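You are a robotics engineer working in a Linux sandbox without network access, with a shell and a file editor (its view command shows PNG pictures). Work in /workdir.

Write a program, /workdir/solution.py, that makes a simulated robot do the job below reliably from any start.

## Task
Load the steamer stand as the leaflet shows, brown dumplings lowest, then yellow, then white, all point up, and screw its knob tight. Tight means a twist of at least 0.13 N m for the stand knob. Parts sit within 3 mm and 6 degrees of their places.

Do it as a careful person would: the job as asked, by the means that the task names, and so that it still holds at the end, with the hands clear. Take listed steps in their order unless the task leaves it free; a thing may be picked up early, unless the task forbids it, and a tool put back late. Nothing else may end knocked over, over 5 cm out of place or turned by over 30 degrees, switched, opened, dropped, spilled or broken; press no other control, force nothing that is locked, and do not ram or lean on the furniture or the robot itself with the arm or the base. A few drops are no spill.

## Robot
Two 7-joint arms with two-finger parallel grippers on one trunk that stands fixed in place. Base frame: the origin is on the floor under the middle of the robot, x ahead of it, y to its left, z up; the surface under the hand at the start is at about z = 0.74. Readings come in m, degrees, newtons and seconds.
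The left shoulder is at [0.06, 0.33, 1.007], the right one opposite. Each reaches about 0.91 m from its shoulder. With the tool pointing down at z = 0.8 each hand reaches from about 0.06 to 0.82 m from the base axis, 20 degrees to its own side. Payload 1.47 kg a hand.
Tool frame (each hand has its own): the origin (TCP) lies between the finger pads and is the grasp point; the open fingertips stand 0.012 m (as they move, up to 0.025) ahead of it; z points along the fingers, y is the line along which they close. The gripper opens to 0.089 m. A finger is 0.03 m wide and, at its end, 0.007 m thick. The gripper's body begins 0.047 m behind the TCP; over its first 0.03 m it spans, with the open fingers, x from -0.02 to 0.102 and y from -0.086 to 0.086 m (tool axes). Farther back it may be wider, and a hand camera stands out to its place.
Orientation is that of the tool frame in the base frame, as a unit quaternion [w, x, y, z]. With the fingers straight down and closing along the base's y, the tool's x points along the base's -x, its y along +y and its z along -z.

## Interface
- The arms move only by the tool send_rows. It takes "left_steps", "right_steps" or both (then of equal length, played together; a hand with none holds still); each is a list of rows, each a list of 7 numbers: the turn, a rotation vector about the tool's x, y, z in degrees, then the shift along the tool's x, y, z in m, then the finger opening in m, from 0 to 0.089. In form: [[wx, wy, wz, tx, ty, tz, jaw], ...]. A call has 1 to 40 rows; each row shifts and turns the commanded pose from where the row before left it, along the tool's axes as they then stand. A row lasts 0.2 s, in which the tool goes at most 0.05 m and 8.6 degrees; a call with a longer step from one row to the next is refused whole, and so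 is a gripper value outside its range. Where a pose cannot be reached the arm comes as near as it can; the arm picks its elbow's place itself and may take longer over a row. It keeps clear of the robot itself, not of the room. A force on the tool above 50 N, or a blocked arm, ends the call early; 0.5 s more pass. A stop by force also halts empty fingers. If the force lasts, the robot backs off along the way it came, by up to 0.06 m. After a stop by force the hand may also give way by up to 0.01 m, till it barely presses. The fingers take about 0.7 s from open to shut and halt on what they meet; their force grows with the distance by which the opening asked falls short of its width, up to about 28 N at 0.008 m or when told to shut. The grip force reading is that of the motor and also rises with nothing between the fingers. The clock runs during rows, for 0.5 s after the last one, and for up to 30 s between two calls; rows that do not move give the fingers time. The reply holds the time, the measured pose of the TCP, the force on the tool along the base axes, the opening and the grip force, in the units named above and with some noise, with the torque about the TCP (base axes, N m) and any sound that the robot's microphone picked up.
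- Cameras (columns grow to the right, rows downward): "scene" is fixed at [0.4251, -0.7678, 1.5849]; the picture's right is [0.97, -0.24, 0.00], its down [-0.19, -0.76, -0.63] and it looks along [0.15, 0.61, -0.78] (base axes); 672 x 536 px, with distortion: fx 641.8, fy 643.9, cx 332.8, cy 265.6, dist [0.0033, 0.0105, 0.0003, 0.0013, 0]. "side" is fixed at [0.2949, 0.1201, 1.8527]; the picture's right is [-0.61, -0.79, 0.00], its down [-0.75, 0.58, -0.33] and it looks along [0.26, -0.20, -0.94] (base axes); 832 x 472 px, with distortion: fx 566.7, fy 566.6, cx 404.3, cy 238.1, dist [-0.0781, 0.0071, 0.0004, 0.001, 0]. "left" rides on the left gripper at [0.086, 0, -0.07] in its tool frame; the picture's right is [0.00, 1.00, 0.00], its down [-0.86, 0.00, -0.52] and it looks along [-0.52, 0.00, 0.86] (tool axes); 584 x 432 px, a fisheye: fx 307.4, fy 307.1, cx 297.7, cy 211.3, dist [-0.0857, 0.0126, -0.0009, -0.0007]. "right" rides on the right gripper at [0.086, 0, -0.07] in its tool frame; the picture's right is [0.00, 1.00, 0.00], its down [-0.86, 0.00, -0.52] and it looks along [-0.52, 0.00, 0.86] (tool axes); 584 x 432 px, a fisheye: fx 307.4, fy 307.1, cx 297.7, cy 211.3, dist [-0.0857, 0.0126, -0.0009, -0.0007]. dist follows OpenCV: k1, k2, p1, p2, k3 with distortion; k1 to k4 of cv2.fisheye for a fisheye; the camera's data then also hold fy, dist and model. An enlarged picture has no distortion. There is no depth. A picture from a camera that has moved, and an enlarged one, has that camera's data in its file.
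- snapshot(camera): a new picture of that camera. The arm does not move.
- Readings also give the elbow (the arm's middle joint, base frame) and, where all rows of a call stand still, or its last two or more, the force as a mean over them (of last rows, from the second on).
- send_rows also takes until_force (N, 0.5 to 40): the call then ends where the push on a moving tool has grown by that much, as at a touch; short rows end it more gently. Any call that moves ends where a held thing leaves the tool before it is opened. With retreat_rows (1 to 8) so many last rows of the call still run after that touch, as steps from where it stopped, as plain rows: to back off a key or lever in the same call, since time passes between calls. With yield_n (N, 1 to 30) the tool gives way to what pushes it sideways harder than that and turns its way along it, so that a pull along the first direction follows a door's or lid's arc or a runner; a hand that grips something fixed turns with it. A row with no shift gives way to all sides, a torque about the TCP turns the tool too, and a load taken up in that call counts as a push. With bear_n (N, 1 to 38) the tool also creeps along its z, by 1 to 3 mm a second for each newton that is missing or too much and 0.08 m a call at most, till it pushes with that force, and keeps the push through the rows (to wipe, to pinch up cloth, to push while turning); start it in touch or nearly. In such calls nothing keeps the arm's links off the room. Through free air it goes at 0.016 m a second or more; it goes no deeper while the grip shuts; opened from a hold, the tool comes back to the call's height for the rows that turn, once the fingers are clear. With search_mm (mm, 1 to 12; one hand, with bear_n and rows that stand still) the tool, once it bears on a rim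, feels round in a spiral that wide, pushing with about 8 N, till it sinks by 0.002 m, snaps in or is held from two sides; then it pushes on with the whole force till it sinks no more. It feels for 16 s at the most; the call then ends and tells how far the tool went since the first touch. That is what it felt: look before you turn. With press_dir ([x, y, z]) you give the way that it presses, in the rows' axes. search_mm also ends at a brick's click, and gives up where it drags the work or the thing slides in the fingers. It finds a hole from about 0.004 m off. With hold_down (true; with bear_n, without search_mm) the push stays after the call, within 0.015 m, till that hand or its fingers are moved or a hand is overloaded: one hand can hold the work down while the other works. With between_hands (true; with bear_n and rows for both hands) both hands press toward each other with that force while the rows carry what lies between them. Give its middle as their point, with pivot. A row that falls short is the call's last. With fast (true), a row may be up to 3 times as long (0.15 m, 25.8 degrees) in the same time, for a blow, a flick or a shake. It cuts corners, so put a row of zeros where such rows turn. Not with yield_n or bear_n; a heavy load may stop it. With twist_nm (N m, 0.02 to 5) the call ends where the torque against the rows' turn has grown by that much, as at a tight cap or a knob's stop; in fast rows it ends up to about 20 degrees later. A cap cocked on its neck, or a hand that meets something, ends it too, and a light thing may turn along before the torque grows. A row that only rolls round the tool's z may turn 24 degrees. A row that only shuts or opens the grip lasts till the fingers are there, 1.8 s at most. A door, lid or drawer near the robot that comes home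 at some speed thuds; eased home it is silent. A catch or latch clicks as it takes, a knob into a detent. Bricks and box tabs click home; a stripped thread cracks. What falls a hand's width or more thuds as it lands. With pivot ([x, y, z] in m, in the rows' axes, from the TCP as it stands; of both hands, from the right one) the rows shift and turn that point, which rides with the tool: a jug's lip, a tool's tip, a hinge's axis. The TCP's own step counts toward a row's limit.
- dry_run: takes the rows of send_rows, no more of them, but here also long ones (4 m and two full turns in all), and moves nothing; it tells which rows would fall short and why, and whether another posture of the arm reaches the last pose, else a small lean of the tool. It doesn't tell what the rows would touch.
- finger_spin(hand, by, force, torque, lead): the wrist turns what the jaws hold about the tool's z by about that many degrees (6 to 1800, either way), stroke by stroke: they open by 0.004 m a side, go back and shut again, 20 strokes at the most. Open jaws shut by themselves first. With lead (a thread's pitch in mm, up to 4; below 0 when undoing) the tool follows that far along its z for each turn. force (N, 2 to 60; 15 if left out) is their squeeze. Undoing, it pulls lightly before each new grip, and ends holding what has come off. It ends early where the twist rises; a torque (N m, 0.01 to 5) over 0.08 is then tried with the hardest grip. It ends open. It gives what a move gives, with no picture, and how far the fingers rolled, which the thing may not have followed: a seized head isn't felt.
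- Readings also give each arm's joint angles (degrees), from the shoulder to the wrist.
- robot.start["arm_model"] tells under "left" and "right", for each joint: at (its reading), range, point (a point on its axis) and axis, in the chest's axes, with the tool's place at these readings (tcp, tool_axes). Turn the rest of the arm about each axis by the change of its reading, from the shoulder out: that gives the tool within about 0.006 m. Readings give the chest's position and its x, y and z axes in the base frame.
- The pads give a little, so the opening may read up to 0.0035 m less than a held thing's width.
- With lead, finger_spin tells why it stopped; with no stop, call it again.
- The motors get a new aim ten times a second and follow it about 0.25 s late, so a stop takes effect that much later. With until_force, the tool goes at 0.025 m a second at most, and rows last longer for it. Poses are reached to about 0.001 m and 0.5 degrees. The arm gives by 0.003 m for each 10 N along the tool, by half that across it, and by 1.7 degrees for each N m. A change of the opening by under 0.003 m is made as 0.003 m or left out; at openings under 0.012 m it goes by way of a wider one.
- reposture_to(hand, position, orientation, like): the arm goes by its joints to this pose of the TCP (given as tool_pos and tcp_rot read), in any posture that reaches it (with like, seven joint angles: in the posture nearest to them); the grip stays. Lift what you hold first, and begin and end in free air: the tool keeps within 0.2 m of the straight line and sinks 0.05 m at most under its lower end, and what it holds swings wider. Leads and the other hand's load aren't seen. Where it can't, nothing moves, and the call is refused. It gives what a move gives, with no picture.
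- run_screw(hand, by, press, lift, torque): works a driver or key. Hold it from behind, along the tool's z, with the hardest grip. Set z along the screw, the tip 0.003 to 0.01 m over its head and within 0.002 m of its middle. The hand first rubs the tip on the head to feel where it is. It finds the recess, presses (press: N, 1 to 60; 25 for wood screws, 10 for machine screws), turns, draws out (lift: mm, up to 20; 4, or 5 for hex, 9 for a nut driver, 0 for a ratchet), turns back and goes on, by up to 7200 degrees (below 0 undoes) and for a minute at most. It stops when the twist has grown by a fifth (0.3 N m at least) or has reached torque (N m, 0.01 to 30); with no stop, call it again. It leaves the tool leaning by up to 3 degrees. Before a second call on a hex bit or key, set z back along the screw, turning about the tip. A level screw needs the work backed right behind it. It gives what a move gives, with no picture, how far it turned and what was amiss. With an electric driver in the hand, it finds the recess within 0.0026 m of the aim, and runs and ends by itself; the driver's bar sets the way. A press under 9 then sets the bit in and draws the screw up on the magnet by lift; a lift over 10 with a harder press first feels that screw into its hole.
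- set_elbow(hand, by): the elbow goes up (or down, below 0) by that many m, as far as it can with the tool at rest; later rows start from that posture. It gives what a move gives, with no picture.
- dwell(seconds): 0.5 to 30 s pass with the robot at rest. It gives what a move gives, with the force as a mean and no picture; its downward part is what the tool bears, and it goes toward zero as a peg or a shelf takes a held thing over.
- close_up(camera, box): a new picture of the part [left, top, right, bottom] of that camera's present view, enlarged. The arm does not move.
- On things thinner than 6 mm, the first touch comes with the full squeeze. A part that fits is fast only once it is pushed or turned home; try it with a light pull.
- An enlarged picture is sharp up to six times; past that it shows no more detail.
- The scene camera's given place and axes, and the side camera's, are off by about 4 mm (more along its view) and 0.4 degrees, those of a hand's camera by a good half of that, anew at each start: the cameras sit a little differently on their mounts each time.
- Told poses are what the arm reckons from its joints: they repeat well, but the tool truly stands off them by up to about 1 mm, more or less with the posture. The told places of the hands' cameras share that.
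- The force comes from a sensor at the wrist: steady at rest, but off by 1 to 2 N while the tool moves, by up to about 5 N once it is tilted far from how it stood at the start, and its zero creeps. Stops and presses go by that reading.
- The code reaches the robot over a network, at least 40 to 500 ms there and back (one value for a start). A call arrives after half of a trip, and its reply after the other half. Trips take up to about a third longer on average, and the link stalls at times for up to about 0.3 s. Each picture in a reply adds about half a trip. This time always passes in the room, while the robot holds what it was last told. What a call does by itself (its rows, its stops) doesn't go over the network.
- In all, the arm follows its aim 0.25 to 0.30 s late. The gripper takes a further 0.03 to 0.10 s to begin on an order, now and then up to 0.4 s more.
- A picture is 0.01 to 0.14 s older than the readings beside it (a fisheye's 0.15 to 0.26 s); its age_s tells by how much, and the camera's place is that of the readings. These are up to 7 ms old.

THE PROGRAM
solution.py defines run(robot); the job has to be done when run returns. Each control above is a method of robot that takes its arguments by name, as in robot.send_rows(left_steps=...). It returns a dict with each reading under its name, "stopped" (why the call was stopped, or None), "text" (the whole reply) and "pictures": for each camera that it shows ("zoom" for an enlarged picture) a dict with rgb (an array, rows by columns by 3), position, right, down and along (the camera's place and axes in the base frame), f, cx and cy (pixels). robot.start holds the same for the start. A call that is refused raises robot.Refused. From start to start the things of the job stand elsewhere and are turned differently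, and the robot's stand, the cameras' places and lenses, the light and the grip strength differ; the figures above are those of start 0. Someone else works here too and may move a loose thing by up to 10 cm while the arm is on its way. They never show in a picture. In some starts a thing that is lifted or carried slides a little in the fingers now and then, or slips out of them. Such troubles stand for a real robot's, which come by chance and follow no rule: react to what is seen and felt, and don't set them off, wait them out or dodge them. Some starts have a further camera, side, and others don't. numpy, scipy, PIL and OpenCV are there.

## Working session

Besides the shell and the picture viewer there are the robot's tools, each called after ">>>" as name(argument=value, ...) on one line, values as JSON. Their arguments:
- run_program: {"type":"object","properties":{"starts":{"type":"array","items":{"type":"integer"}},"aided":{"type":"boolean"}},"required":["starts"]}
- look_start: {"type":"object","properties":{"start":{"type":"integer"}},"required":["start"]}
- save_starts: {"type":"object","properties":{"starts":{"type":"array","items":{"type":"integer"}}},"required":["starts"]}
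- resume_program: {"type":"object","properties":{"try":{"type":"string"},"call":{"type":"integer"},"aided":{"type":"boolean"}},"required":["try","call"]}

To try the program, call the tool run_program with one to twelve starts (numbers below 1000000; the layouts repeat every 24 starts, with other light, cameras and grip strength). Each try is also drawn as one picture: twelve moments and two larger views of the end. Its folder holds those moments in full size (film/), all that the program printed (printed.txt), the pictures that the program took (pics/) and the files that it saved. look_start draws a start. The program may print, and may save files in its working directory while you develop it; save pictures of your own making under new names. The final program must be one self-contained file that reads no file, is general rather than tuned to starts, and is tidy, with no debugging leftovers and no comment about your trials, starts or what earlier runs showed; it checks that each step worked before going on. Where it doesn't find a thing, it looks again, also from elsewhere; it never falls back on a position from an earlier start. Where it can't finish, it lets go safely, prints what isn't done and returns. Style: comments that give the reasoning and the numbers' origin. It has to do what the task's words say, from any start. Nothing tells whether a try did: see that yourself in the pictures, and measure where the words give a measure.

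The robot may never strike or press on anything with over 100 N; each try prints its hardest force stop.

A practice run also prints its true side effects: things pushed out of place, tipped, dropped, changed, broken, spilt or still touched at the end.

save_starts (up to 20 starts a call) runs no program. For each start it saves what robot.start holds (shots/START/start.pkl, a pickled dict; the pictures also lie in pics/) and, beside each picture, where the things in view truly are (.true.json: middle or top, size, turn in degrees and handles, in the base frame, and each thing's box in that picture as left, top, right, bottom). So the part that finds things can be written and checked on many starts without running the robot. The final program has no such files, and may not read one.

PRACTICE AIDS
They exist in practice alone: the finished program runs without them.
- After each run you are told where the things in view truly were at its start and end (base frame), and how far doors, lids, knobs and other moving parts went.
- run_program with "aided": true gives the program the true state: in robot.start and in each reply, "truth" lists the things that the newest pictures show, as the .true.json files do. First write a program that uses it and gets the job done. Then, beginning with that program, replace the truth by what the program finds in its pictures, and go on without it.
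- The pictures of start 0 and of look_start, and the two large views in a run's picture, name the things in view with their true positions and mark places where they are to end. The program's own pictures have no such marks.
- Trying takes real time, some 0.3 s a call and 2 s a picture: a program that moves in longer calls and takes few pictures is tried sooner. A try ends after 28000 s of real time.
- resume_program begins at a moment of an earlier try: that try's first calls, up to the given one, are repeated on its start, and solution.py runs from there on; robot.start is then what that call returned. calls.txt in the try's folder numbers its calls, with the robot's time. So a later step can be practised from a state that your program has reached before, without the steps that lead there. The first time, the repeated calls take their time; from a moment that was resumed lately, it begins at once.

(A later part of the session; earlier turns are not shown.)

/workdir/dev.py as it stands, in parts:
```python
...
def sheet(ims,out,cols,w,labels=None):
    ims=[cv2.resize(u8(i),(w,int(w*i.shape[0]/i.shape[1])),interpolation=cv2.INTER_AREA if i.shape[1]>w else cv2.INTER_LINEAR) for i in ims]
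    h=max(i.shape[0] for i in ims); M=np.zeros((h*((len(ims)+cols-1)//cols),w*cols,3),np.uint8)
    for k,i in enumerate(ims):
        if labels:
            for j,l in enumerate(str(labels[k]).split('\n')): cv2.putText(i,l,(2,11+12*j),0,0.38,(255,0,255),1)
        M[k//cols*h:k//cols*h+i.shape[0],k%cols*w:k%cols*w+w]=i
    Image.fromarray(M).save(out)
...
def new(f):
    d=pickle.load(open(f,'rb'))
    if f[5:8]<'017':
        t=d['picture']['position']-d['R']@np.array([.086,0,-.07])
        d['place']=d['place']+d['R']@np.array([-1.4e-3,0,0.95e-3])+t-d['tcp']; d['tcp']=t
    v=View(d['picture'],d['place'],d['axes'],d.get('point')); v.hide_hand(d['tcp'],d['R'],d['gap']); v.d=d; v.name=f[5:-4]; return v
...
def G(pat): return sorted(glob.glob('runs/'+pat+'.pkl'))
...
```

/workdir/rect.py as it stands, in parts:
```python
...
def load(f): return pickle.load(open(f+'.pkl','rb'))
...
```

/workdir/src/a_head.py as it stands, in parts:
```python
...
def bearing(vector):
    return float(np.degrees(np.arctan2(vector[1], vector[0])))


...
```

>>> run_program(starts=[24,25,27,28], aided=true)

```text
start 24: the program ran to its end; ended at 1198 s after 675 calls; force stops 0; side effects: none; picture: runs/033_start24/film.png
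truly, at the start (base frame, m): steamer stand middle [0.645, -0.067, 0.819], turned -99.0 degrees; steamer plate middle [0.534, 0.206, 0.755], turned -87.0 degrees; brown dumpling middle [0.496, -0.224, 0.759], turned 87.0 degrees; brown dumpling middle [0.577, -0.298, 0.759], turned 127.0 degrees; brown dumpling middle [0.863, -0.426, 0.755], turned 159.0 degrees; spacer sleeve middle [0.465, -0.445, 0.755], turned 87.0 degrees; steamer plate middle [0.668, 0.293, 0.755], turned -87.0 degrees; yellow dumpling middle [0.581, -0.228, 0.759], turned 96.0 degrees; yellow dumpling middle [0.752, -0.227, 0.755], turned 174.0 degrees; yellow dumpling middle [0.489, -0.364, 0.759], turned 176.0 degrees; spacer sleeve middle [0.531, -0.449, 0.755], turned 87.0 degrees; steamer plate middle [0.676, 0.133, 0.755], turned -87.0 degrees; white dumpling middle [0.65, -0.302, 0.759], turned -157.0 degrees; white dumpling middle [0.492, -0.294, 0.759], turned 145.0 degrees; white dumpling middle [0.574, -0.368, 0.759], turned -175.0 degrees; spacer sleeve middle [0.597, -0.452, 0.755], turned 87.0 degrees
truly, at the end (base frame, m): steamer stand middle [0.648, -0.06, 0.819], turned -108.0 degrees; steamer plate middle [0.648, -0.06, 0.809], turned -130.0 degrees; brown dumpling middle [0.675, -0.087, 0.772], turned 166.0 degrees; brown dumpling middle [0.658, -0.025, 0.772], turned 54.0 degrees; brown dumpling middle [0.612, -0.072, 0.772], turned 179.0 degrees; spacer sleeve middle [0.648, -0.06, 0.875], turned 78.0 degrees; steamer plate middle [0.648, -0.061, 0.765], turned -135.0 degrees; yellow dumpling middle [0.678, -0.084, 0.816], turned 171.0 degrees; yellow dumpling middle [0.657, -0.023, 0.816], turned 110.0 degrees; yellow dumpling middle [0.613, -0.072, 0.816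], turned 167.0 degrees; spacer sleeve middle [0.648, -0.061, 0.787], turned 116.0 degrees; steamer plate middle [0.648, -0.06, 0.853], turned -130.0 degrees; white dumpling middle [0.654, -0.025, 0.86], turned 137.0 degrees; white dumpling middle [0.614, -0.074, 0.86], turned -176.0 degrees; white dumpling middle [0.675, -0.083, 0.86], turned -72.0 degrees; spacer sleeve middle [0.648, -0.061, 0.831], turned 116.0 degrees
Looking again: the brown dumpling is not standing where it was seen
Looking again: the right hand finds no free way
Looking again: the right hand did not get through (stopped in row 1 (right hand): the held thing left the tool; the commanded pose is now the measured one)
Looking again: the right hand finds no free way

start 25: the program ran to its end; ended at 1057 s after 624 calls; force stops 0; side effects: st sleeve2 is still touched; picture: runs/033_start25/film.png
truly, at the start (base frame, m): steamer stand middle [0.628, 0.048, 0.819], turned -89.0 degrees; steamer plate middle [0.536, 0.312, 0.755], turned -85.0 degrees; brown dumpling middle [0.493, -0.084, 0.759], turned 90.0 degrees; brown dumpling middle [0.579, -0.153, 0.759], turned 130.0 degrees; brown dumpling middle [0.65, -0.127, 0.759], turned 98.0 degrees; spacer sleeve middle [0.474, -0.307, 0.755], turned 90.0 degrees; steamer plate middle [0.665, 0.405, 0.755], turned -85.0 degrees; yellow dumpling middle [0.578, -0.083, 0.759], turned 99.0 degrees; yellow dumpling middle [0.65, -0.281, 0.759], turned 96.0 degrees; yellow dumpling middle [0.494, -0.224, 0.759], turned 179.0 degrees; spacer sleeve middle [0.54, -0.307, 0.755], turned 90.0 degrees; steamer plate middle [0.681, 0.246, 0.755], turned -85.0 degrees; white dumpling middle [0.647, -0.062, 0.759], turned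 -148.0 degrees; white dumpling middle [0.494, -0.154, 0.759], turned 148.0 degrees; white dumpling middle [0.579, -0.223, 0.759], turned -172.0 degrees; spacer sleeve middle [0.606, -0.306, 0.755], turned 90.0 degrees
truly, at the end (base frame, m): steamer stand middle [0.627, 0.051, 0.819], turned -90.0 degrees; steamer plate middle [0.627, 0.05, 0.809], turned -113.0 degrees; brown dumpling middle [0.594, 0.029, 0.772], turned 74.0 degrees; brown dumpling middle [0.659, 0.032, 0.772], turned -128.0 degrees; brown dumpling middle [0.626, 0.089, 0.772], turned 37.0 degrees; spacer sleeve middle [0.474, -0.307, 0.755], turned 90.0 degrees; steamer plate middle [0.627, 0.05, 0.765], turned -116.0 degrees; yellow dumpling middle [0.623, 0.089, 0.816], turned 36.0 degrees; yellow dumpling middle [0.66, 0.035, 0.816], turned -168.0 degrees; yellow dumpling middle [0.597, 0.028, 0.816], turned -156.0 degrees; spacer sleeve middle [0.627, 0.05, 0.787], turned 120.0 degrees; steamer plate middle [0.681, 0.246, 0.755], turned -85.0 degrees; white dumpling middle [0.647, -0.062, 0.759], turned -148.0 degrees; white dumpling middle [0.494, -0.154, 0.759], turned 148.0 degrees; white dumpling middle [0.579, -0.223, 0.759], turned -172.0 degrees; spacer sleeve middle [0.604, 0.036, 0.925], turned 121.0 degrees
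Looking again: the right hand finds no free way
Looking again: the right hand did not get through (out of reach)
Looking again: the yellow dumpling is not standing where it was seen
Looking again: the sleeve is not seen in the fingers
Looking again: the sleeve is not seen in the fingers
Looking again: the sleeve is not seen in the fingers
Looking again: the sleeve is not seen in the fingers
Looking again: the sleeve is not seen in the fingers
Not done: too many tries

start 27: the program ran to its end; ended at 852 s after 496 calls; force stops 0; side effects: none; picture: runs/033_start27/film.png
truly, at the start (base frame, m): steamer stand middle [0.551, -0.021, 0.819], turned -94.0 degrees; steamer plate middle [0.474, 0.252, 0.755], turned -92.0 degrees; brown dumpling middle [0.45, -0.18, 0.759], turned 90.0 degrees; brown dumpling middle [0.535, -0.25, 0.759], turned 130.0 degrees; brown dumpling middle [0.714, -0.142, 0.755], turned 134.0 degrees; spacer sleeve middle [0.43, -0.403, 0.755], turned 90.0 degrees; steamer plate middle [0.633, 0.347, 0.755], turned 8.0 degrees; yellow dumpling middle [0.535, -0.18, 0.759], turned 99.0 degrees; yellow dumpling middle [0.657, -0.408, 0.759], turned 29.0 degrees; yellow dumpling middle [0.45, -0.32, 0.759], turned 179.0 degrees; spacer sleeve middle [0.496, -0.403, 0.755], turned 90.0 degrees; steamer plate middle [0.619, 0.177, 0.755], turned 180.0 degrees; white dumpling middle [0.616, -0.264, 0.759], turned -120.0 degrees; white dumpling middle [0.45, -0.25, 0.759], turned 148.0 degrees; white dumpling middle [0.535, -0.32, 0.759], turned -172.0 degrees; spacer sleeve middle [0.562, -0.403, 0.755], turned 90.0 degrees
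truly, at the end (base frame, m): steamer stand middle [0.552, -0.019, 0.819], turned -114.0 degrees; steamer plate middle [0.552, -0.019, 0.853], turned -138.0 degrees; brown dumpling middle [0.576, -0.047, 0.772], turned 123.0 degrees; brown dumpling middle [0.565, 0.016, 0.772], turned 50.0 degrees; brown dumpling middle [0.514, -0.025, 0.772], turned 131.0 degrees; spacer sleeve middle [0.552, -0.019, 0.875], turned 163.0 degrees; steamer plate middle [0.552, -0.019, 0.765], turned -18.0 degrees; yellow dumpling middle [0.565, 0.017, 0.816], turned 13.0 degrees; yellow dumpling middle [0.514, -0.026, 0.816], turned 70.0 degrees; yellow dumpling middle [0.577, -0.049, 0.816], turned -144.0 degrees; spacer sleeve middle [0.552, -0.019, 0.831], turned 142.0 degrees; steamer plate middle [0.552, -0.02, 0.809], turned 101.0 degrees; white dumpling middle [0.565, 0.017, 0.86], turned 164.0 degrees; white dumpling middle [0.517, -0.028, 0.86], turned -160.0 degrees; white dumpling middle [0.579, -0.047, 0.86], turned -79.0 degrees; spacer sleeve middle [0.552, -0.019, 0.787], turned 111.0 degrees
Looking again: the brown dumpling is not standing where it was seen

start 28: the program ran to its end; ended at 1279 s after 805 calls; force stops 0; side effects: none; picture: runs/033_start28/film.png
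truly, at the start (base frame, m): steamer stand middle [0.61, 0.127, 0.819], turned -74.0 degrees; steamer plate middle [0.536, 0.417, 0.755], turned -91.0 degrees; brown dumpling middle [0.488, -0.031, 0.759], turned 89.0 degrees; brown dumpling middle [0.571, -0.103, 0.759], turned 129.0 degrees; brown dumpling middle [0.687, -0.225, 0.759], turned 109.0 degrees; spacer sleeve middle [0.462, -0.253, 0.755], turned 89.0 degrees; steamer plate middle [0.675, 0.494, 0.755], turned -91.0 degrees; yellow dumpling middle [0.573, -0.033, 0.759], turned 98.0 degrees; yellow dumpling middle [0.756, -0.054, 0.755], turned -80.0 degrees; yellow dumpling middle [0.484, -0.171, 0.759], turned 178.0 degrees; spacer sleeve middle [0.528, -0.255, 0.755], turned 89.0 degrees; steamer plate middle [0.673, 0.334, 0.755], turned -91.0 degrees; white dumpling middle [0.695, -0.084, 0.759], turned 164.0 degrees; white dumpling middle [0.486, -0.101, 0.759], turned 147.0 degrees; white dumpling middle [0.569, -0.173, 0.759], turned -173.0 degrees; spacer sleeve middle [0.594, -0.257, 0.755], turned 89.0 degrees
truly, at the end (base frame, m): steamer stand middle [0.614, 0.128, 0.819], turned -73.0 degrees; steamer plate middle [0.615, 0.127, 0.809], turned -114.0 degrees; brown dumpling middle [0.585, 0.104, 0.772], turned 87.0 degrees; brown dumpling middle [0.606, 0.166, 0.772], turned 103.0 degrees; brown dumpling middle [0.65, 0.118, 0.772], turned -158.0 degrees; spacer sleeve middle [0.614, 0.128, 0.875], turned 79.0 degrees; steamer plate middle [0.614, 0.128, 0.853], turned -116.0 degrees; yellow dumpling middle [0.61, 0.162, 0.816], turned 40.0 degrees; yellow dumpling middle [0.647, 0.112, 0.816], turned 5.0 degrees; yellow dumpling middle [0.582, 0.106, 0.816], turned -171.0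 degrees; spacer sleeve middle [0.615, 0.128, 0.831], turned 119.0 degrees; steamer plate middle [0.614, 0.128, 0.765], turned -109.0 degrees; white dumpling middle [0.585, 0.108, 0.86], turned -164.0 degrees; white dumpling middle [0.649, 0.111, 0.86], turned -138.0 degrees; white dumpling middle [0.613, 0.167, 0.86], turned 151.0 degrees; spacer sleeve middle [0.615, 0.128, 0.787], turned 121.0 degrees
Looking again: the right hand did not get through (out of reach)
Looking again: the sleeve is not seen in the fingers
Looking again: the right hand finds no free way
Looking again: the yellow dumpling is not seen in the fingers
Looking again: the sleeve is not seen in the fingers
Looking again: the right hand did not get through (out of reach)
Not done: the knob does not come tight
```

```bash
cd /workdir
for s in 24 25 27 28; do echo "== $s"; grep -h -B3 "MISHAP" runs/033_start$s/log.txt | cut -c1-260 | grep -v survey | head -32; done
```

```text
== 24
82 157s v18 fetch <brown [0.4975 -0.2219 0.7440] s0.44 tilt0.0> 0.1913 right 3.9 45
88 171s v19 near fetch brown False [0.1795 0.0879] [-0.5289 0.8108 0.4729 0.5570]
88 171s v19 examine None
88 171s v19 MISHAP the brown dumpling is not standing where it was seen
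--
245 KEY right hand would fall short right hand would fall short: row 4, 5, 6 (row 4: joint 1, 6 at its end (1 is at the shoulder); short by 0.005 m and 1.0 degrees; another posture of the arm reaches the last pose) ['[-15.0 -28.0 -4.0 149.0 -5.0 23.0 4.0]', '[
246 KEY right hand would fall short right hand would fall short: row 5, 6, 7 (row 5: joint 1, 6 at its end (1 is at the shoulder); short by 0.042 m and 7.0 degrees; another posture of the arm reaches the last pose) ['[-15.0 -28.0 -4.0 149.0 -5.0 23.0 4.0]', '[
247 KEY right hand would fall short right hand would fall short: row 5, 6, 7 (row 5: joint 1, 6 at its end (1 is at the shoulder); short by 0.049 m and 7.0 degrees; another posture of the arm reaches the last pose) ['[-15.0 -28.0 -4.0 149.0 -5.0 23.0 4.0]', '[
248 454s v51 MISHAP the right hand finds no free way
--
299 543s v62 gripped [-0.0011 -0.0001 0.0000] 0.0283 10.7
300 544s v62 STOPPED stopped in row 1 (right hand): the held thing left the tool; the commanded pose is now the  measured one
300 544s v62 SLID yellow [-2.0, 2.0, -11.0] tilt 8 at [0.4822 -0.3673 0.7858] 0.0300 0.0000
300 544s v62 MISHAP the right hand did not get through (stopped in row 1 (right hand): the held thing left the
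--
364 KEY right hand would fall short right hand would fall short: row 4, 5, 6 (row 4: joint 1, 6 at its end (1 is at the shoulder); short by 0.005 m and 1.0 degrees; another posture of the arm reaches the last pose) ['[-15.0 -28.0 -4.0 149.0 -5.0 24.0 4.0]', '[
365 KEY right hand would fall short right hand would fall short: row 5, 6, 7 (row 5: joint 1, 6 at its end (1 is at the shoulder); short by 0.042 m and 8.0 degrees; another posture of the arm reaches the last pose) ['[-15.0 -28.0 -4.0 149.0 -5.0 24.0 4.0]', '[
366 KEY right hand would fall short right hand would fall short: row 5, 6, 7 (row 5: joint 1, 6 at its end (1 is at the shoulder); short by 0.049 m and 8.0 degrees; another posture of the arm reaches the last pose) ['[-15.0 -28.0 -4.0 149.0 -5.0 24.0 4.0]', '[
367 640s v74 MISHAP the right hand finds no free way
== 25
103 KEY right hand would fall short right hand would fall short: row 7, 8 (row 7: the arm is stretched; short by 0.073 m and 18.0 degrees; another posture of the arm reaches the last pose) ['[-16.0 -28.0 -4.0 149.0 -5.0 24.0 4.0]', '[-127.0 -26.0 148.0 144.0 2
104 KEY right hand would fall short right hand would fall short: row 5, 6, 7, 8 (row 5: the arm is stretched; short by 0.05 m and 29.0 degrees; another posture of the arm reaches the last pose) ['[-16.0 -28.0 -4.0 149.0 -5.0 24.0 4.0]', '[-127.0 -26.0 148.0 14
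105 KEY right hand would fall short right hand would fall short: row 7, 8, 9, 10 (row 7: the arm is stretched; short by 0.058 m and 24.0 degrees; another posture of the arm reaches the last pose) ['[-16.0 -28.0 -4.0 149.0 -5.0 24.0 4.0]', '[-127.0 -26.0 148.0 
106 175s v19 MISHAP the right hand finds no free way
--
161 272s v31 load 0.0296 1.9000 <brown [0.6801 -0.0131 0.7999] s1.00 tilt0.3> <brown [0.6812 -0.0131 0.8001] s0.46 tilt13.6> | truth brown dumpling [-2.5, 0.0, 0.4] tilt 0
162 272s v32 stack [0.6282 0.0493 0.7400] -146.2
163 275s v32 SLID brown [2.0, -1.0, -0.0] tilt 7 at [0.6847 -0.0208 0.8314] 0.0296 1.3000
163 275s v32 MISHAP the right hand did not get through (out of reach)
--
329 574s v68 fetch <yellow [0.4942 -0.2231 0.7440] s0.66 tilt0.0> 0.2422 right 3.8 45
335 586s v69 near fetch yellow False [0.1622 0.0698] [-0.4918 0.8080 0.5405 0.8321]
335 586s v69 examine None
335 586s v69 MISHAP the yellow dumpling is not standing where it was seen
--
401 692s v85 gripped [-0.0001 -0.0007 0.0002] 0.0160 27.9
405 697s v86 near see_load sleeve False [0.3941 0.0129] [0.0786 0.4449 1.1296 1.7897]
405 697s v86 load 0.0160 28.3 <sleeve [0.6068 0.0360 0.9150] s1.00 tilt0.1> None | truth spacer sleeve [-0.2, 0.0, -0.0] tilt 0
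405 697s v86 MISHAP the sleeve is not seen in the fingers
--
455 777s v97 gripped [-0.0003 0.0004 -0.0001] 0.0160 27.8
459 783s v98 near see_load sleeve False [0.3419 0.0139] [0.0726 0.3956 1.2185 1.6118]
459 783s v98 load 0.0160 28.4 <sleeve [0.6052 0.0357 0.9153] s1.00 tilt0.2> None | truth spacer sleeve [0.2, -0.3, 0.3] tilt 0
459 783s v98 MISHAP the sleeve is not seen in the fingers
--
510 869s v109 gripped [-0.0010 0.0004 0.0001] 0.0160 27.9
514 874s v110 near see_load sleeve False [0.3464 0.0207] [0.0752 0.4014 1.1400 1.5676]
514 874s v110 load 0.0160 27.5 <sleeve [0.6051 0.0364 0.9154] s1.00 tilt0.2> None | truth spacer sleeve [0.2, -0.6, 0.4] tilt 0
514 874s v110 MISHAP the sleeve is not seen in the fingers
--
565 960s v121 gripped [0.0009 -0.0000 -0.0008] 0.0160 27.7
569 966s v122 near see_load sleeve False [0.3466 0.0150] [0.0802 0.4022 1.2525 1.6222]
== 27
62 111s v13 fetch <brown [0.5349 -0.2501 0.7440] s0.59 tilt0.0> 0.0000 right 9.6 45
68 122s v14 near fetch brown False [0.6761 0.1777] [0.2064 0.1931 0.4288 0.5608]
68 122s v14 examine None
68 122s v14 MISHAP the brown dumpling is not standing where it was seen
== 28
116 204s v25 near see_load brown True [0.4231 0.1950] [0.4523 0.3811 0.2278 0.6499]
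116 204s v25 load 0.0296 1.5000 <brown [0.5429 0.0717 0.8003] s1.00 tilt0.3> <brown [0.5436 0.0711 0.8003] s0.42 tilt1.5> | truth brown dumpling [0.2, -0.7, 0.0] tilt 0
117 204s v26 stack [0.6108 0.1268 0.7400] -140.1
118 207s v26 MISHAP the right hand did not get through (out of reach)
--
187 321s v42 gripped [0.0002 0.0001 0.0003] 0.0155 27.3
191 326s v43 near see_load sleeve False [0.3111 0.0153] [0.3543 0.1642 0.9352 1.5863]
191 326s v43 load 0.0155 28.5 <sleeve [0.5891 0.1101 0.9166] s1.00 tilt0.3> None | truth spacer sleeve [0.2, 0.0, 0.6] tilt 0
191 326s v43 MISHAP the sleeve is not seen in the fingers
--
293 KEY right hand would fall short right hand would fall short: row 5, 6 (row 5: the arm is stretched; short by 0.06 m and 13.0 degrees; another posture of the arm reaches the last pose) ['[-15.0 -28.0 -4.0 149.0 -5.0 24.0 4.0]', '[-151.0 -33.0 175.0 124.0 -6
294 KEY right hand would fall short right hand would fall short: row 4, 5 (row 4: the arm is stretched; short by 0.042 m and 26.0 degrees; another posture of the arm reaches the last pose) ['[-15.0 -28.0 -4.0 149.0 -5.0 24.0 4.0]', '[-151.0 -33.0 175.0 124.0 -
295 KEY right hand would fall short right hand would fall short: row 5, 6 (row 5: the arm is stretched; short by 0.044 m and 19.0 degrees; another posture of the arm reaches the last pose) ['[-15.0 -28.0 -4.0 149.0 -5.0 24.0 4.0]', '[-151.0 -33.0 175.0 124.0 -
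296 491s v60 MISHAP the right hand finds no free way
--
370 612s v76 SLID yellow [-45.0, 101.0, -44.0] tilt 0 at [0.6532 0.0551 0.8746] 0.0285 0.0000
371 612s v77 near see_load yellow False [0.1998] [0.4042 0.3279 1.6951 1.8672]
371 612s v77 load 0.0285 0.0000 <yellow [0.6524 0.0611 0.8443] s1.00 tilt0.2> None
371 612s v77 MISHAP the yellow dumpling is not seen in the fingers
--
457 750s v99 gripped [-0.0001 0.0005 0.0000] 0.0155 27.7
461 755s v100 near see_load sleeve False [0.3319 0.0129] [0.1536 0.4230 1.0785 1.7614]
461 755s v100 load 0.0155 28.0 <sleeve [0.5909 0.1104 0.9149] s1.00 tilt0.3> None | truth spacer sleeve [-0.2, -0.6, -0.1] tilt 0
461 755s v100 MISHAP the sleeve is not seen in the fingers
--
598 987s v128 near see_load white True [0.3210] [0.1571 0.1765 0.6294 1.6389]
598 987s v128 load 0.0296 1.3000 <white [0.5439 0.0751 0.8888] s1.00 tilt0.4> <white [0.5442 0.0757 0.8888] s0.32 tilt0.2> | truth white dumpling [0.2, -0.4, 0.6] tilt 0
599 987s v129 stack [0.6132 0.1269 0.7400] -147.3
600 988s v129 MISHAP the right hand did not get through (out of reach)
```

View /workdir/runs/033_start28/film.png

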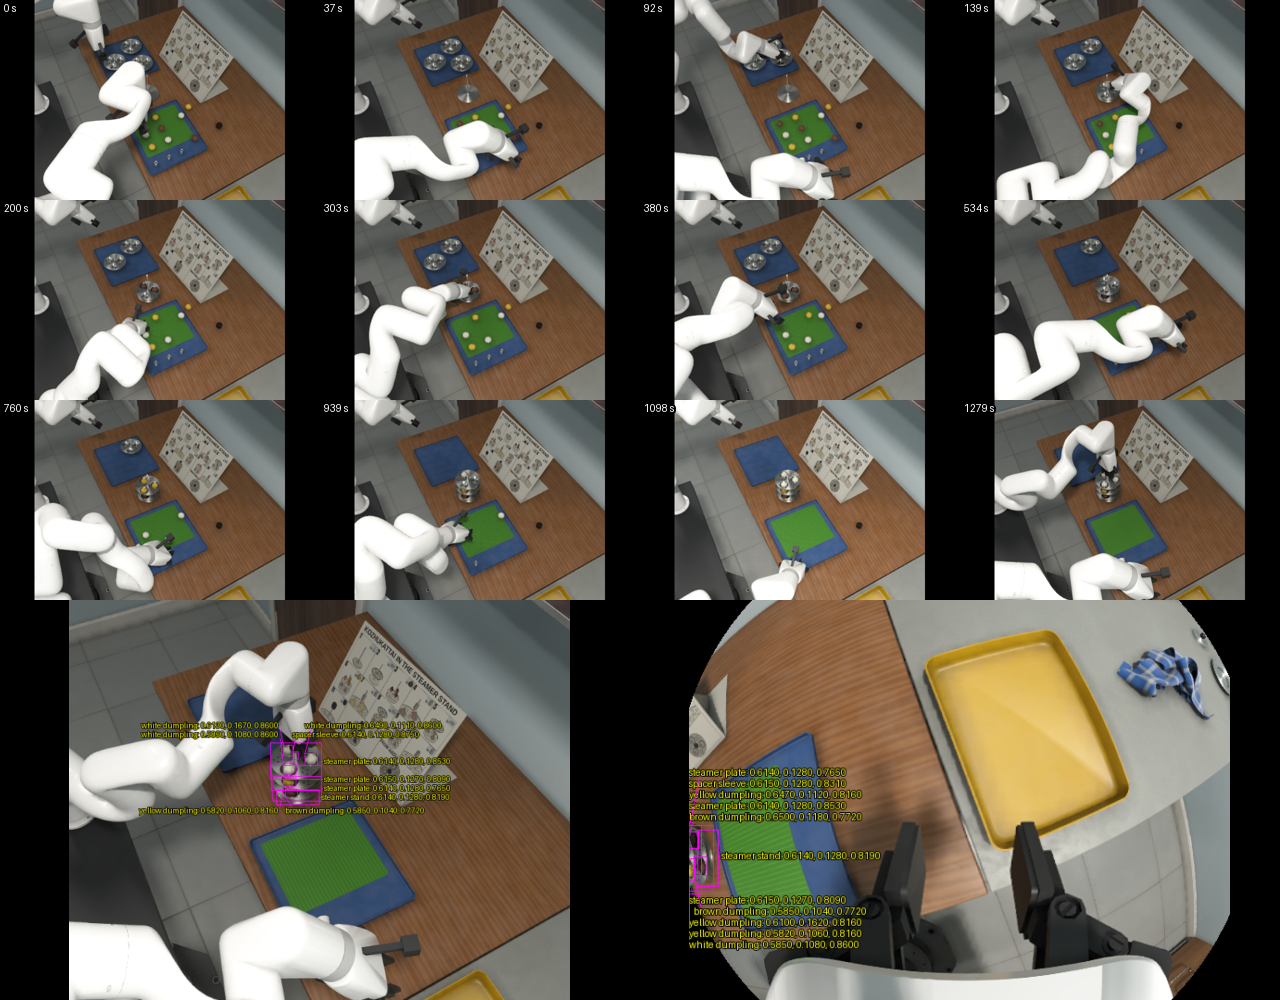

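```bash
cd /workdir; for s in 28 27 24; do echo "== $s"; sed -n '/fetch <knob/,$p' runs/033_start$s/log.txt | cut -c1-210 | grep -v "near \|lowered"; done
```

```text
== 28
680 1116s v147 fetch <knob [0.8266 -0.2250 0.7400] s0.51 tilt0.0> 0.0000 right 7.8 45
686 1127s v148 examine <knob [0.8285 -0.2246 0.7400] s0.48 tilt0.0>
689 1133s v148 gripped [0.0001 0.0004 0.0003] 0.0296 28.0
693 1138s v149 load 0.0296 27.9 <knob [0.5870 0.1040 0.9157] s1.00 tilt0.1> <knob [0.5870 0.1050 0.9157] s0.42 tilt0.1> | truth white dumpling [4.0, -4.0, 69.7] tilt 0
694 1138s v150 rod [-0.0005 0.0003 0.1590] 0.4272
696 1142s v150 over [-0.0001 0.0006 -0.0077] [-0.0414 -0.0605 -0.0239]
697 1144s v150 seat 0.0014 True [0.6000 -0.4000 0.9000] 0.0296
704 1155s v151 knob <knob [0.6147 0.1275 0.8910] s0.41 tilt0.0> [0.6131 0.1268 0.7400] | truth spacer sleeve [1.7, 0.5, 30.0] tilt 0
712 1168s v151 stroke 146.8 0.0292 [-1.3000 -2.0 3.6] -0.0400 0.0300
719 1179s v151 stroke 175.4 0.0296 [-1.0000 1.1000 2.2] -0.0200 0.0300
726 1188s v151 stroke 175.3 0.0296 [-0.7000 -0.1000 4.2] 0.0200 0.0300
733 1197s v151 stroke 175.2 0.0296 [-0.2000 -2.5 4.3] 0.0300 0.0300
740 1205s v151 stroke 175.2 0.0296 [-1.2000 -0.1000 3.9] 0.0400 0.0400
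747 1212s v151 stroke 175.2 0.0296 [-1.5000 0.0000 3.6] 0.0300 0.0300
754 1220s v151 stroke 175.2 0.0296 [-0.6000 -0.2000 2.2] 0.0400 0.0400
761 1228s v151 stroke 175.2 0.0296 [-1.1000 -0.1000 3.8] 0.0400 0.0400
768 1237s v151 stroke 175.2 0.0296 [-0.8000 -0.2000 4.7] 0.0300 0.0400
775 1245s v151 stroke 175.2 0.0296 [-1.2000 0.2000 2.6] 0.0300 0.0300
782 1253s v151 stroke 175.3 0.0296 [-1.1000 -0.3000 4.0] 0.0300 0.0300
789 1261s v151 stroke 175.2 0.0292 [-1.3000 -0.4000 4.0] 0.0300 0.0300
796 1269s v151 stroke 175.3 0.0292 [-0.7000 0.3000 4.4] 0.0400 0.0400
803 1277s v151 stroke 175.3 0.0292 [-0.8000 0.1000 3.8] 0.0400 0.0400
805 1279s v151 END cpu 178
== 27
388 665s v84 fetch <knob [0.7392 -0.4135 0.7400] s0.57 tilt0.0> 0.0000 right -7.0 45
394 676s v85 examine <knob [0.7401 -0.4130 0.7400] s0.50 tilt0.0>
397 682s v85 gripped [-0.0002 0.0003 0.0004] 0.0299 28.0
401 688s v86 load 0.0299 27.9 <knob [0.5234 -0.0355 0.9135] s1.00 tilt0.4> <knob [0.5239 -0.0355 0.9135] s0.43 tilt0.4> | truth white dumpling [2.8, 3.5, 67.5] tilt 0
402 688s v87 rod [-0.0000 -0.0001 0.1590] 0.4176
404 691s v87 over [0.0002 -0.0004 -0.0080] [-0.2532 -0.2947 0.0347]
405 693s v87 seat 0.0076 True [-0.2000 0.4000 1.0000] 0.0296
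409 696s v88 load 0.0296 27.9 <knob [0.5242 -0.0378 0.9145] s1.00 tilt0.3> <knob [0.5242 -0.0387 0.9145] s0.43 tilt0.3> | truth white dumpling [3.2, 0.4, 68.5] tilt 0
410 696s v89 rod [-0.0001 -0.0000 0.1590] 0.4176
412 699s v89 over [-0.0008 0.0015 -0.0084] [-0.0591 -0.1085 0.2712]
413 701s v89 seat 0.0005 True [0.2000 -0.5000 0.8000] 0.0296
418 706s v90 knob <knob [0.5510 -0.0194 0.8910] s0.43 tilt0.0> [0.5514 -0.0196 0.7400] | truth spacer sleeve [0.0, -0.4, 30.0] tilt 0
426 722s v90 stroke 126.4 0.0296 [3.1 1.6000 4.6] 0.0300 0.0000
433 736s v90 stroke 128.3 0.0296 [-3.2 -0.4000 5.0] 0.0300 0.0100
440 750s v90 stroke 127.2 0.0292 [2.4 3.1 6.0] 0.0200 0.0000
447 764s v90 stroke 128.2 0.0296 [0.0000 -2.9 4.5] 0.0200 0.0000
454 779s v90 stroke 128.1 0.0296 [-2.6 -3.4 6.5] 0.0300 0.0000
461 793s v90 stroke 127.1 0.0296 [0.3000 -2.3 5.0] 0.0000 0.0100
468 806s v90 stroke 127.0 0.0296 [-2.0 -3.4 5.7] 0.0200 0.0000
475 820s v90 stroke 127.0 0.0292 [-0.8000 -1.0000 6.5] 0.0400 0.0000
482 830s v90 STOPPED stopped in row 3 (right hand): the torque grew by the amount asked; the commanded pose is  now the measured one
482 830s v90 stroke -93.2 0.0296 [-0.5000 1.0000 0.9000] -0.0700 0.0000
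490 842s v90 twists [0.1100 0.1500 0.1900 0.2100 0.2000 0.2300 0.2800] [-2.9 -0.9000 13.9]
496 852s v90 END cpu 77
== 24
575 1007s v120 fetch <knob [0.6413 -0.4505 0.7440] s0.63 tilt0.0> 0.0000 right -11.7 45
581 1019s v121 examine <knob [0.6408 -0.4529 0.7440] s0.55 tilt0.0>
584 1026s v121 gripped [0.0000 0.0007 0.0000] 0.0296 28.4
588 1032s v122 load 0.0296 28.4 <knob [0.6185 -0.0756 0.9139] s1.00 tilt0.1> <knob [0.6184 -0.0755 0.9139] s0.41 tilt0.1> | truth white dumpling [3.4, 5.5, 67.9] tilt 0
589 1032s v123 rod [0.0001 -0.0000 0.1590] 0.3588
591 1036s v123 over [-0.0005 0.0000 -0.0077] [0.0700 -0.2306 -0.0264]
592 1038s v123 seat 0.0007 True [0.4000 0.3000 -0.7000] 0.0296
597 1043s v124 knob <knob [0.6466 -0.0622 0.8910] s0.42 tilt0.0> [0.6463 -0.0619 0.7400] | truth spacer sleeve [0.6, -1.2, 30.0] tilt 0
605 1060s v124 stroke 123.7 0.0296 [1.5000 2.2 3.3] 0.0300 0.0100
612 1076s v124 stroke 123.8 0.0296 [-3.1 -0.7000 5.9] 0.0300 0.0100
619 1090s v124 stroke 123.2 0.0296 [0.4000 2.1 4.3] 0.0300 0.0000
626 1104s v124 stroke 124.2 0.0296 [-0.7000 2.5 4.9] 0.0200 0.0100
633 1118s v124 stroke 123.5 0.0296 [0.9000 1.8000 4.9] 0.0200 0.0100
640 1132s v124 stroke 123.9 0.0296 [-1.5000 -1.5000 5.6] 0.0300 0.0100
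647 1147s v124 stroke 124.3 0.0296 [-1.9000 -2.9 5.7] 0.0300 0.0100
654 1162s v124 stroke 123.9 0.0296 [-2.0 -2.2 5.2] 0.0500 0.0100
661 1174s v124 STOPPED stopped in row 5 (right hand): the torque grew by the amount asked; the commanded pose is  now the measured one
661 1174s v124 stroke -76.7 0.0293 [-1.5000 1.9000 0.3000] 0.0000 0.0100
669 1187s v124 twists [0.0900 0.1200 0.1300 0.2000 0.1900 0.2200 0.2400] [-2.5 1.2000 11.3]
675 1198s v124 END cpu 135
```

```bash
cd /workdir; grep -h " placed \| cup " runs/033_start*/log.txt | cut -d' ' -f3- | paste - - | sed 's/ dumpling//; s/\[0\.[0-9]* -\?0\.[0-9]* 0\.[0-9]*\] s/s/' | cut -c1-170
```

```text
v14 cup 2.3 -85.0 -37.8	v17 placed <brown s0.42 tilt16.4> [0.0021 0.0001 0.0002] | truth brown [-1.9, -1.1, -0.1] tilt 0
v30 cup 2.2 80.0 43.6	v33 placed <brown s0.51 tilt1.0> [0.0007 -0.0002 0.0000] | truth brown [0.2, -0.1, 0.2] tilt 0
v35 cup 0.0000 0.0000 1.0529	v38 placed <brown s0.44 tilt0.6> [0.0002 -0.0010 0.0000] | truth brown [1.1, -0.1, 0.2] tilt 0
v46 cup 2.2 80.0 43.6	v49 placed <yellow s0.57 tilt0.4> [0.0016 0.0012 0.0000] | truth yellow [-0.4, 0.9, 0.2] tilt 0
v51 cup 1.8032 -80.0 -37.7	v74 cup 1.9358 -80.0 -37.8
v85 cup 1.8038 -80.0 -37.8	v88 placed <yellow s0.50 tilt13.9> [0.0019 0.0020 0.0002] | truth yellow [-2.0, -2.8, -0.0] tilt 0
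v90 cup 0.0000 0.0000 5.7	v93 placed <yellow s0.50 tilt0.6> [0.0006 0.0007 0.0000] | truth yellow [0.9, -0.7, 0.2] tilt 0
v103 cup 2.9 85.0 43.1	v106 placed <white s0.50 tilt0.8> [-0.0020 -0.0002 0.0000] | truth white [-0.3, 0.8, 0.2] tilt 0
v108 cup 1.8300 -80.0 -36.7	v111 placed <white s0.61 tilt13.8> [0.0006 -0.0002 0.0002] | truth white [-1.7, -1.4, -0.0] tilt 0
v113 cup 0.0000 0.0000 6.7	v116 placed <white s0.53 tilt0.8> [0.0008 -0.0011 0.0000] | truth white [0.1, -1.1, 0.2] tilt 0
v14 cup 3.2 -80.0 -42.7	v17 placed <brown s0.50 tilt19.3> [0.0029 0.0031 0.0003] | truth brown [-3.2, -3.0, -0.3] tilt 0
v19 cup 2.8 80.0 42.7	v30 cup 3.0 80.0 42.6
v43 cup 3.2 80.0 42.6	v46 placed <brown s0.47 tilt0.4> [-0.0009 -0.0009 0.0000] | truth brown [-0.2, 0.8, 0.2] tilt 0
v48 cup 0.0000 0.0000 -0.0018	v51 placed <brown s0.36 tilt1.0> [-0.0005 0.0002 0.0000] | truth brown [0.2, -0.6, 0.2] tilt 0
v59 cup 3.1 -80.0 -42.8	v62 placed <yellow s0.52 tilt20.0> [0.0013 0.0028 0.0004] | truth yellow [-3.5, -1.9, -0.3] tilt 0
v64 cup 3.7 80.0 45.7	v67 placed <yellow s0.59 tilt0.9> [-0.0008 -0.0005 0.0000] | truth yellow [-0.8, 0.0, 0.2] tilt 0
v80 cup 0.0000 0.0000 3.1	v83 placed <yellow s0.67 tilt0.6> [-0.0002 0.0002 0.0000] | truth yellow [-0.2, 0.1, 0.2] tilt 0
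v25 cup 2.0 -85.0 -39.1	v28 placed <brown s0.48 tilt16.7> [0.0030 0.0018 0.0003] | truth brown [-3.1, -1.9, -0.2] tilt 0
v30 cup 2.0 85.0 37.1	v33 placed <brown s0.52 tilt0.7> [-0.0013 0.0007 0.0000] | truth brown [0.6, 0.4, 0.2] tilt 0
v35 cup 0.0000 0.0000 -1.1329	v38 placed <brown s0.38 tilt0.7> [-0.0018 0.0011 0.0000] | truth brown [1.4, -1.4, 0.2] tilt 0
v46 cup 2.0 -85.0 -39.2	v49 placed <yellow s0.50 tilt17.7> [0.0019 0.0028 0.0003] | truth yellow [-2.9, -2.6, -0.2] tilt 0
v51 cup 1.8924 80.0 41.9	v54 placed <yellow s0.63 tilt0.3> [0.0012 -0.0002 0.0000] | truth yellow [0.6, 0.1, 0.2] tilt 0
v56 cup 0.0000 0.0000 -1.5041	v59 placed <yellow s0.58 tilt0.8> [-0.0007 0.0004 0.0000] | truth yellow [0.8, -0.0, 0.2] tilt 0
v67 cup 2.1 -85.0 -39.7	v70 placed <white s0.47 tilt14.5> [0.0015 0.0013 0.0002] | truth white [-2.8, -2.2, -0.1] tilt 0
v72 cup 2.0 85.0 37.9	v75 placed <white s0.56 tilt2.1> [0.0008 0.0001 0.0000] | truth white [0.2, -0.2, 0.2] tilt 0
v77 cup 0.0000 0.0000 -0.3765	v80 placed <white s0.60 tilt0.3> [0.0008 -0.0007 0.0000] | truth white [0.1, -1.3, 0.2] tilt 0
v14 cup 4.3 65.0 57.6	v17 placed <brown s0.49 tilt1.5> [-0.0004 0.0018 0.0000] | truth brown [1.3, -0.4, 0.2] tilt 0
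v19 cup 3.1 -65.0 -57.4	v22 placed <brown s0.53 tilt18.1> [-0.0018 0.0033 0.0003] | truth brown [1.2, -3.1, -0.2] tilt 0
v24 cup 0.0000 0.0000 0.1680	v37 cup 0.0000 0.0000 0.3389
v40 placed <brown s0.43 tilt1.1> [-0.0007 0.0001 0.0000] | truth brown [-0.1, -0.8, 0.2] tilt 0	v60 cup 4.5 65.0 57.7
v71 cup 4.7 -65.0 -61.7	v74 placed <yellow s0.57 tilt16.0> [-0.0005 -0.0014 0.0002] | truth yellow [-1.3, -3.0, -0.1] tilt 0
v76 cup 3.6 60.0 58.2	v89 cup 3.1 60.0 58.4
v92 placed <yellow s0.65 tilt1.0> [-0.0012 -0.0009 0.0000] | truth yellow [0.8, -1.3, 0.2] tilt 0	v94 cup 0.0000 0.0000 -4.5
v97 placed <yellow s0.49 tilt0.7> [-0.0013 0.0012 0.0000] | truth yellow [0.3, -1.3, 0.2] tilt 0	v117 cup 3.4 -65.0 -61.8
v120 placed <white s0.50 tilt20.1> [0.0029 0.0027 0.0004] | truth white [-3.3, -2.6, -0.3] tilt 0	v122 cup 3.0 70.0 45.8
v125 placed <white s0.52 tilt1.2> [0.0009 -0.0003 0.0000] | truth white [0.2, -0.4, 0.2] tilt 0	v127 cup 0.0000 0.0000 -7.2
v140 cup 0.0000 0.0000 -7.2	v143 placed <white s0.60 tilt0.5> [0.0019 0.0010 0.0000] | truth white [-0.6, -1.1, 0.2] tilt 0
```

```bash
cd /workdir; python3 - <<'E'
from dev import *
st=pickle.load(open('shots/0/start.pkl','rb'))
for h in('left','right'):
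    m=st['arm_model'][h]; print(h,{k:np.round(np.array(v),3).tolist() for k,v in m.items()})
for s,rng in(('24',range(44,53)),('24',range(72,76)),('25',range(14,21)),('28',range(20,26)),('28',range(57,62))):
    for n in rng:
        for f in G(f'033_start{s}/v{n:03d}*'):
            d=pickle.load(open(f,'rb')); print(s,f.split('/')[-1][:-4],d['side'][0],np.round(d['tcp'],2),round(bearing(d['R'][:,1])+90),np.round(d['read'][d['side']+'_joint angles']).astype(int).tolist())
V=[new(f) for f in G('033_start27/v0[2-8]*add_dumpling')]
sheet([v.rgb for v in V[:8]],'o.png',4,300,[v.name for v in V])
E
grep -h "KEY" runs/033_start24/log.txt | sed -n '1,3p' | cut -c1-420; grep -n "^11[6-8]\|^ *11[6-8]" runs/033_start28/calls.txt | cut -c1-300
```

```text
235 KEY right hand would fall short right hand would fall short: row 4, 5, 6 (row 4: joint 1, 6 at its end (1 is at the shoulder); short by 0.006 m and 1.0 degrees; another posture of the arm reaches the last pose) ['[-15.0 -28.0 -4.0 149.0 -5.0 23.0 4.0]', '[81.0 -40.0 -101.0 163.0 6.0 -20.0 -65.0]']
236 KEY right hand would fall short right hand would fall short: row 5, 6, 7 (row 5: joint 1, 6 at its end (1 is at the shoulder); short by 0.043 m and 8.0 degrees; another posture of the arm reaches the last pose) ['[-15.0 -28.0 -4.0 149.0 -5.0 23.0 4.0]', '[81.0 -40.0 -101.0 163.0 6.0 -20.0 -65.0]']
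237 KEY right hand would fall short right hand would fall short: row 5, 6, 7 (row 5: joint 1, 6 at its end (1 is at the shoulder); short by 0.05 m and 8.0 degrees; another posture of the arm reaches the last pose) ['[-15.0 -28.0 -4.0 149.0 -5.0 23.0 4.0]', '[81.0 -40.0 -101.0 163.0 6.0 -20.0 -65.0]']
116:116 204.4 s close_up
117:117 204.8 s close_up
118:118 206.6 s send_rowsTraceback (most recent call last):
    return bound(*args, **kwds)
numpy._core._exceptions._UFuncOutputCastingError: Cannot cast ufunc 'multiply' output from dtype('float64') to dtype('bool') with casting rule 'same_kind'

During handling of the above exception, another exception occurred:

Traceback (most recent call last):
  File "<stdin>", line 4, in <module>
numpy._core._exceptions._UFuncOutputCastingError: Cannot cast ufunc 'multiply' output from dtype('float64') to dtype('bool') with casting rule 'same_kind'
```

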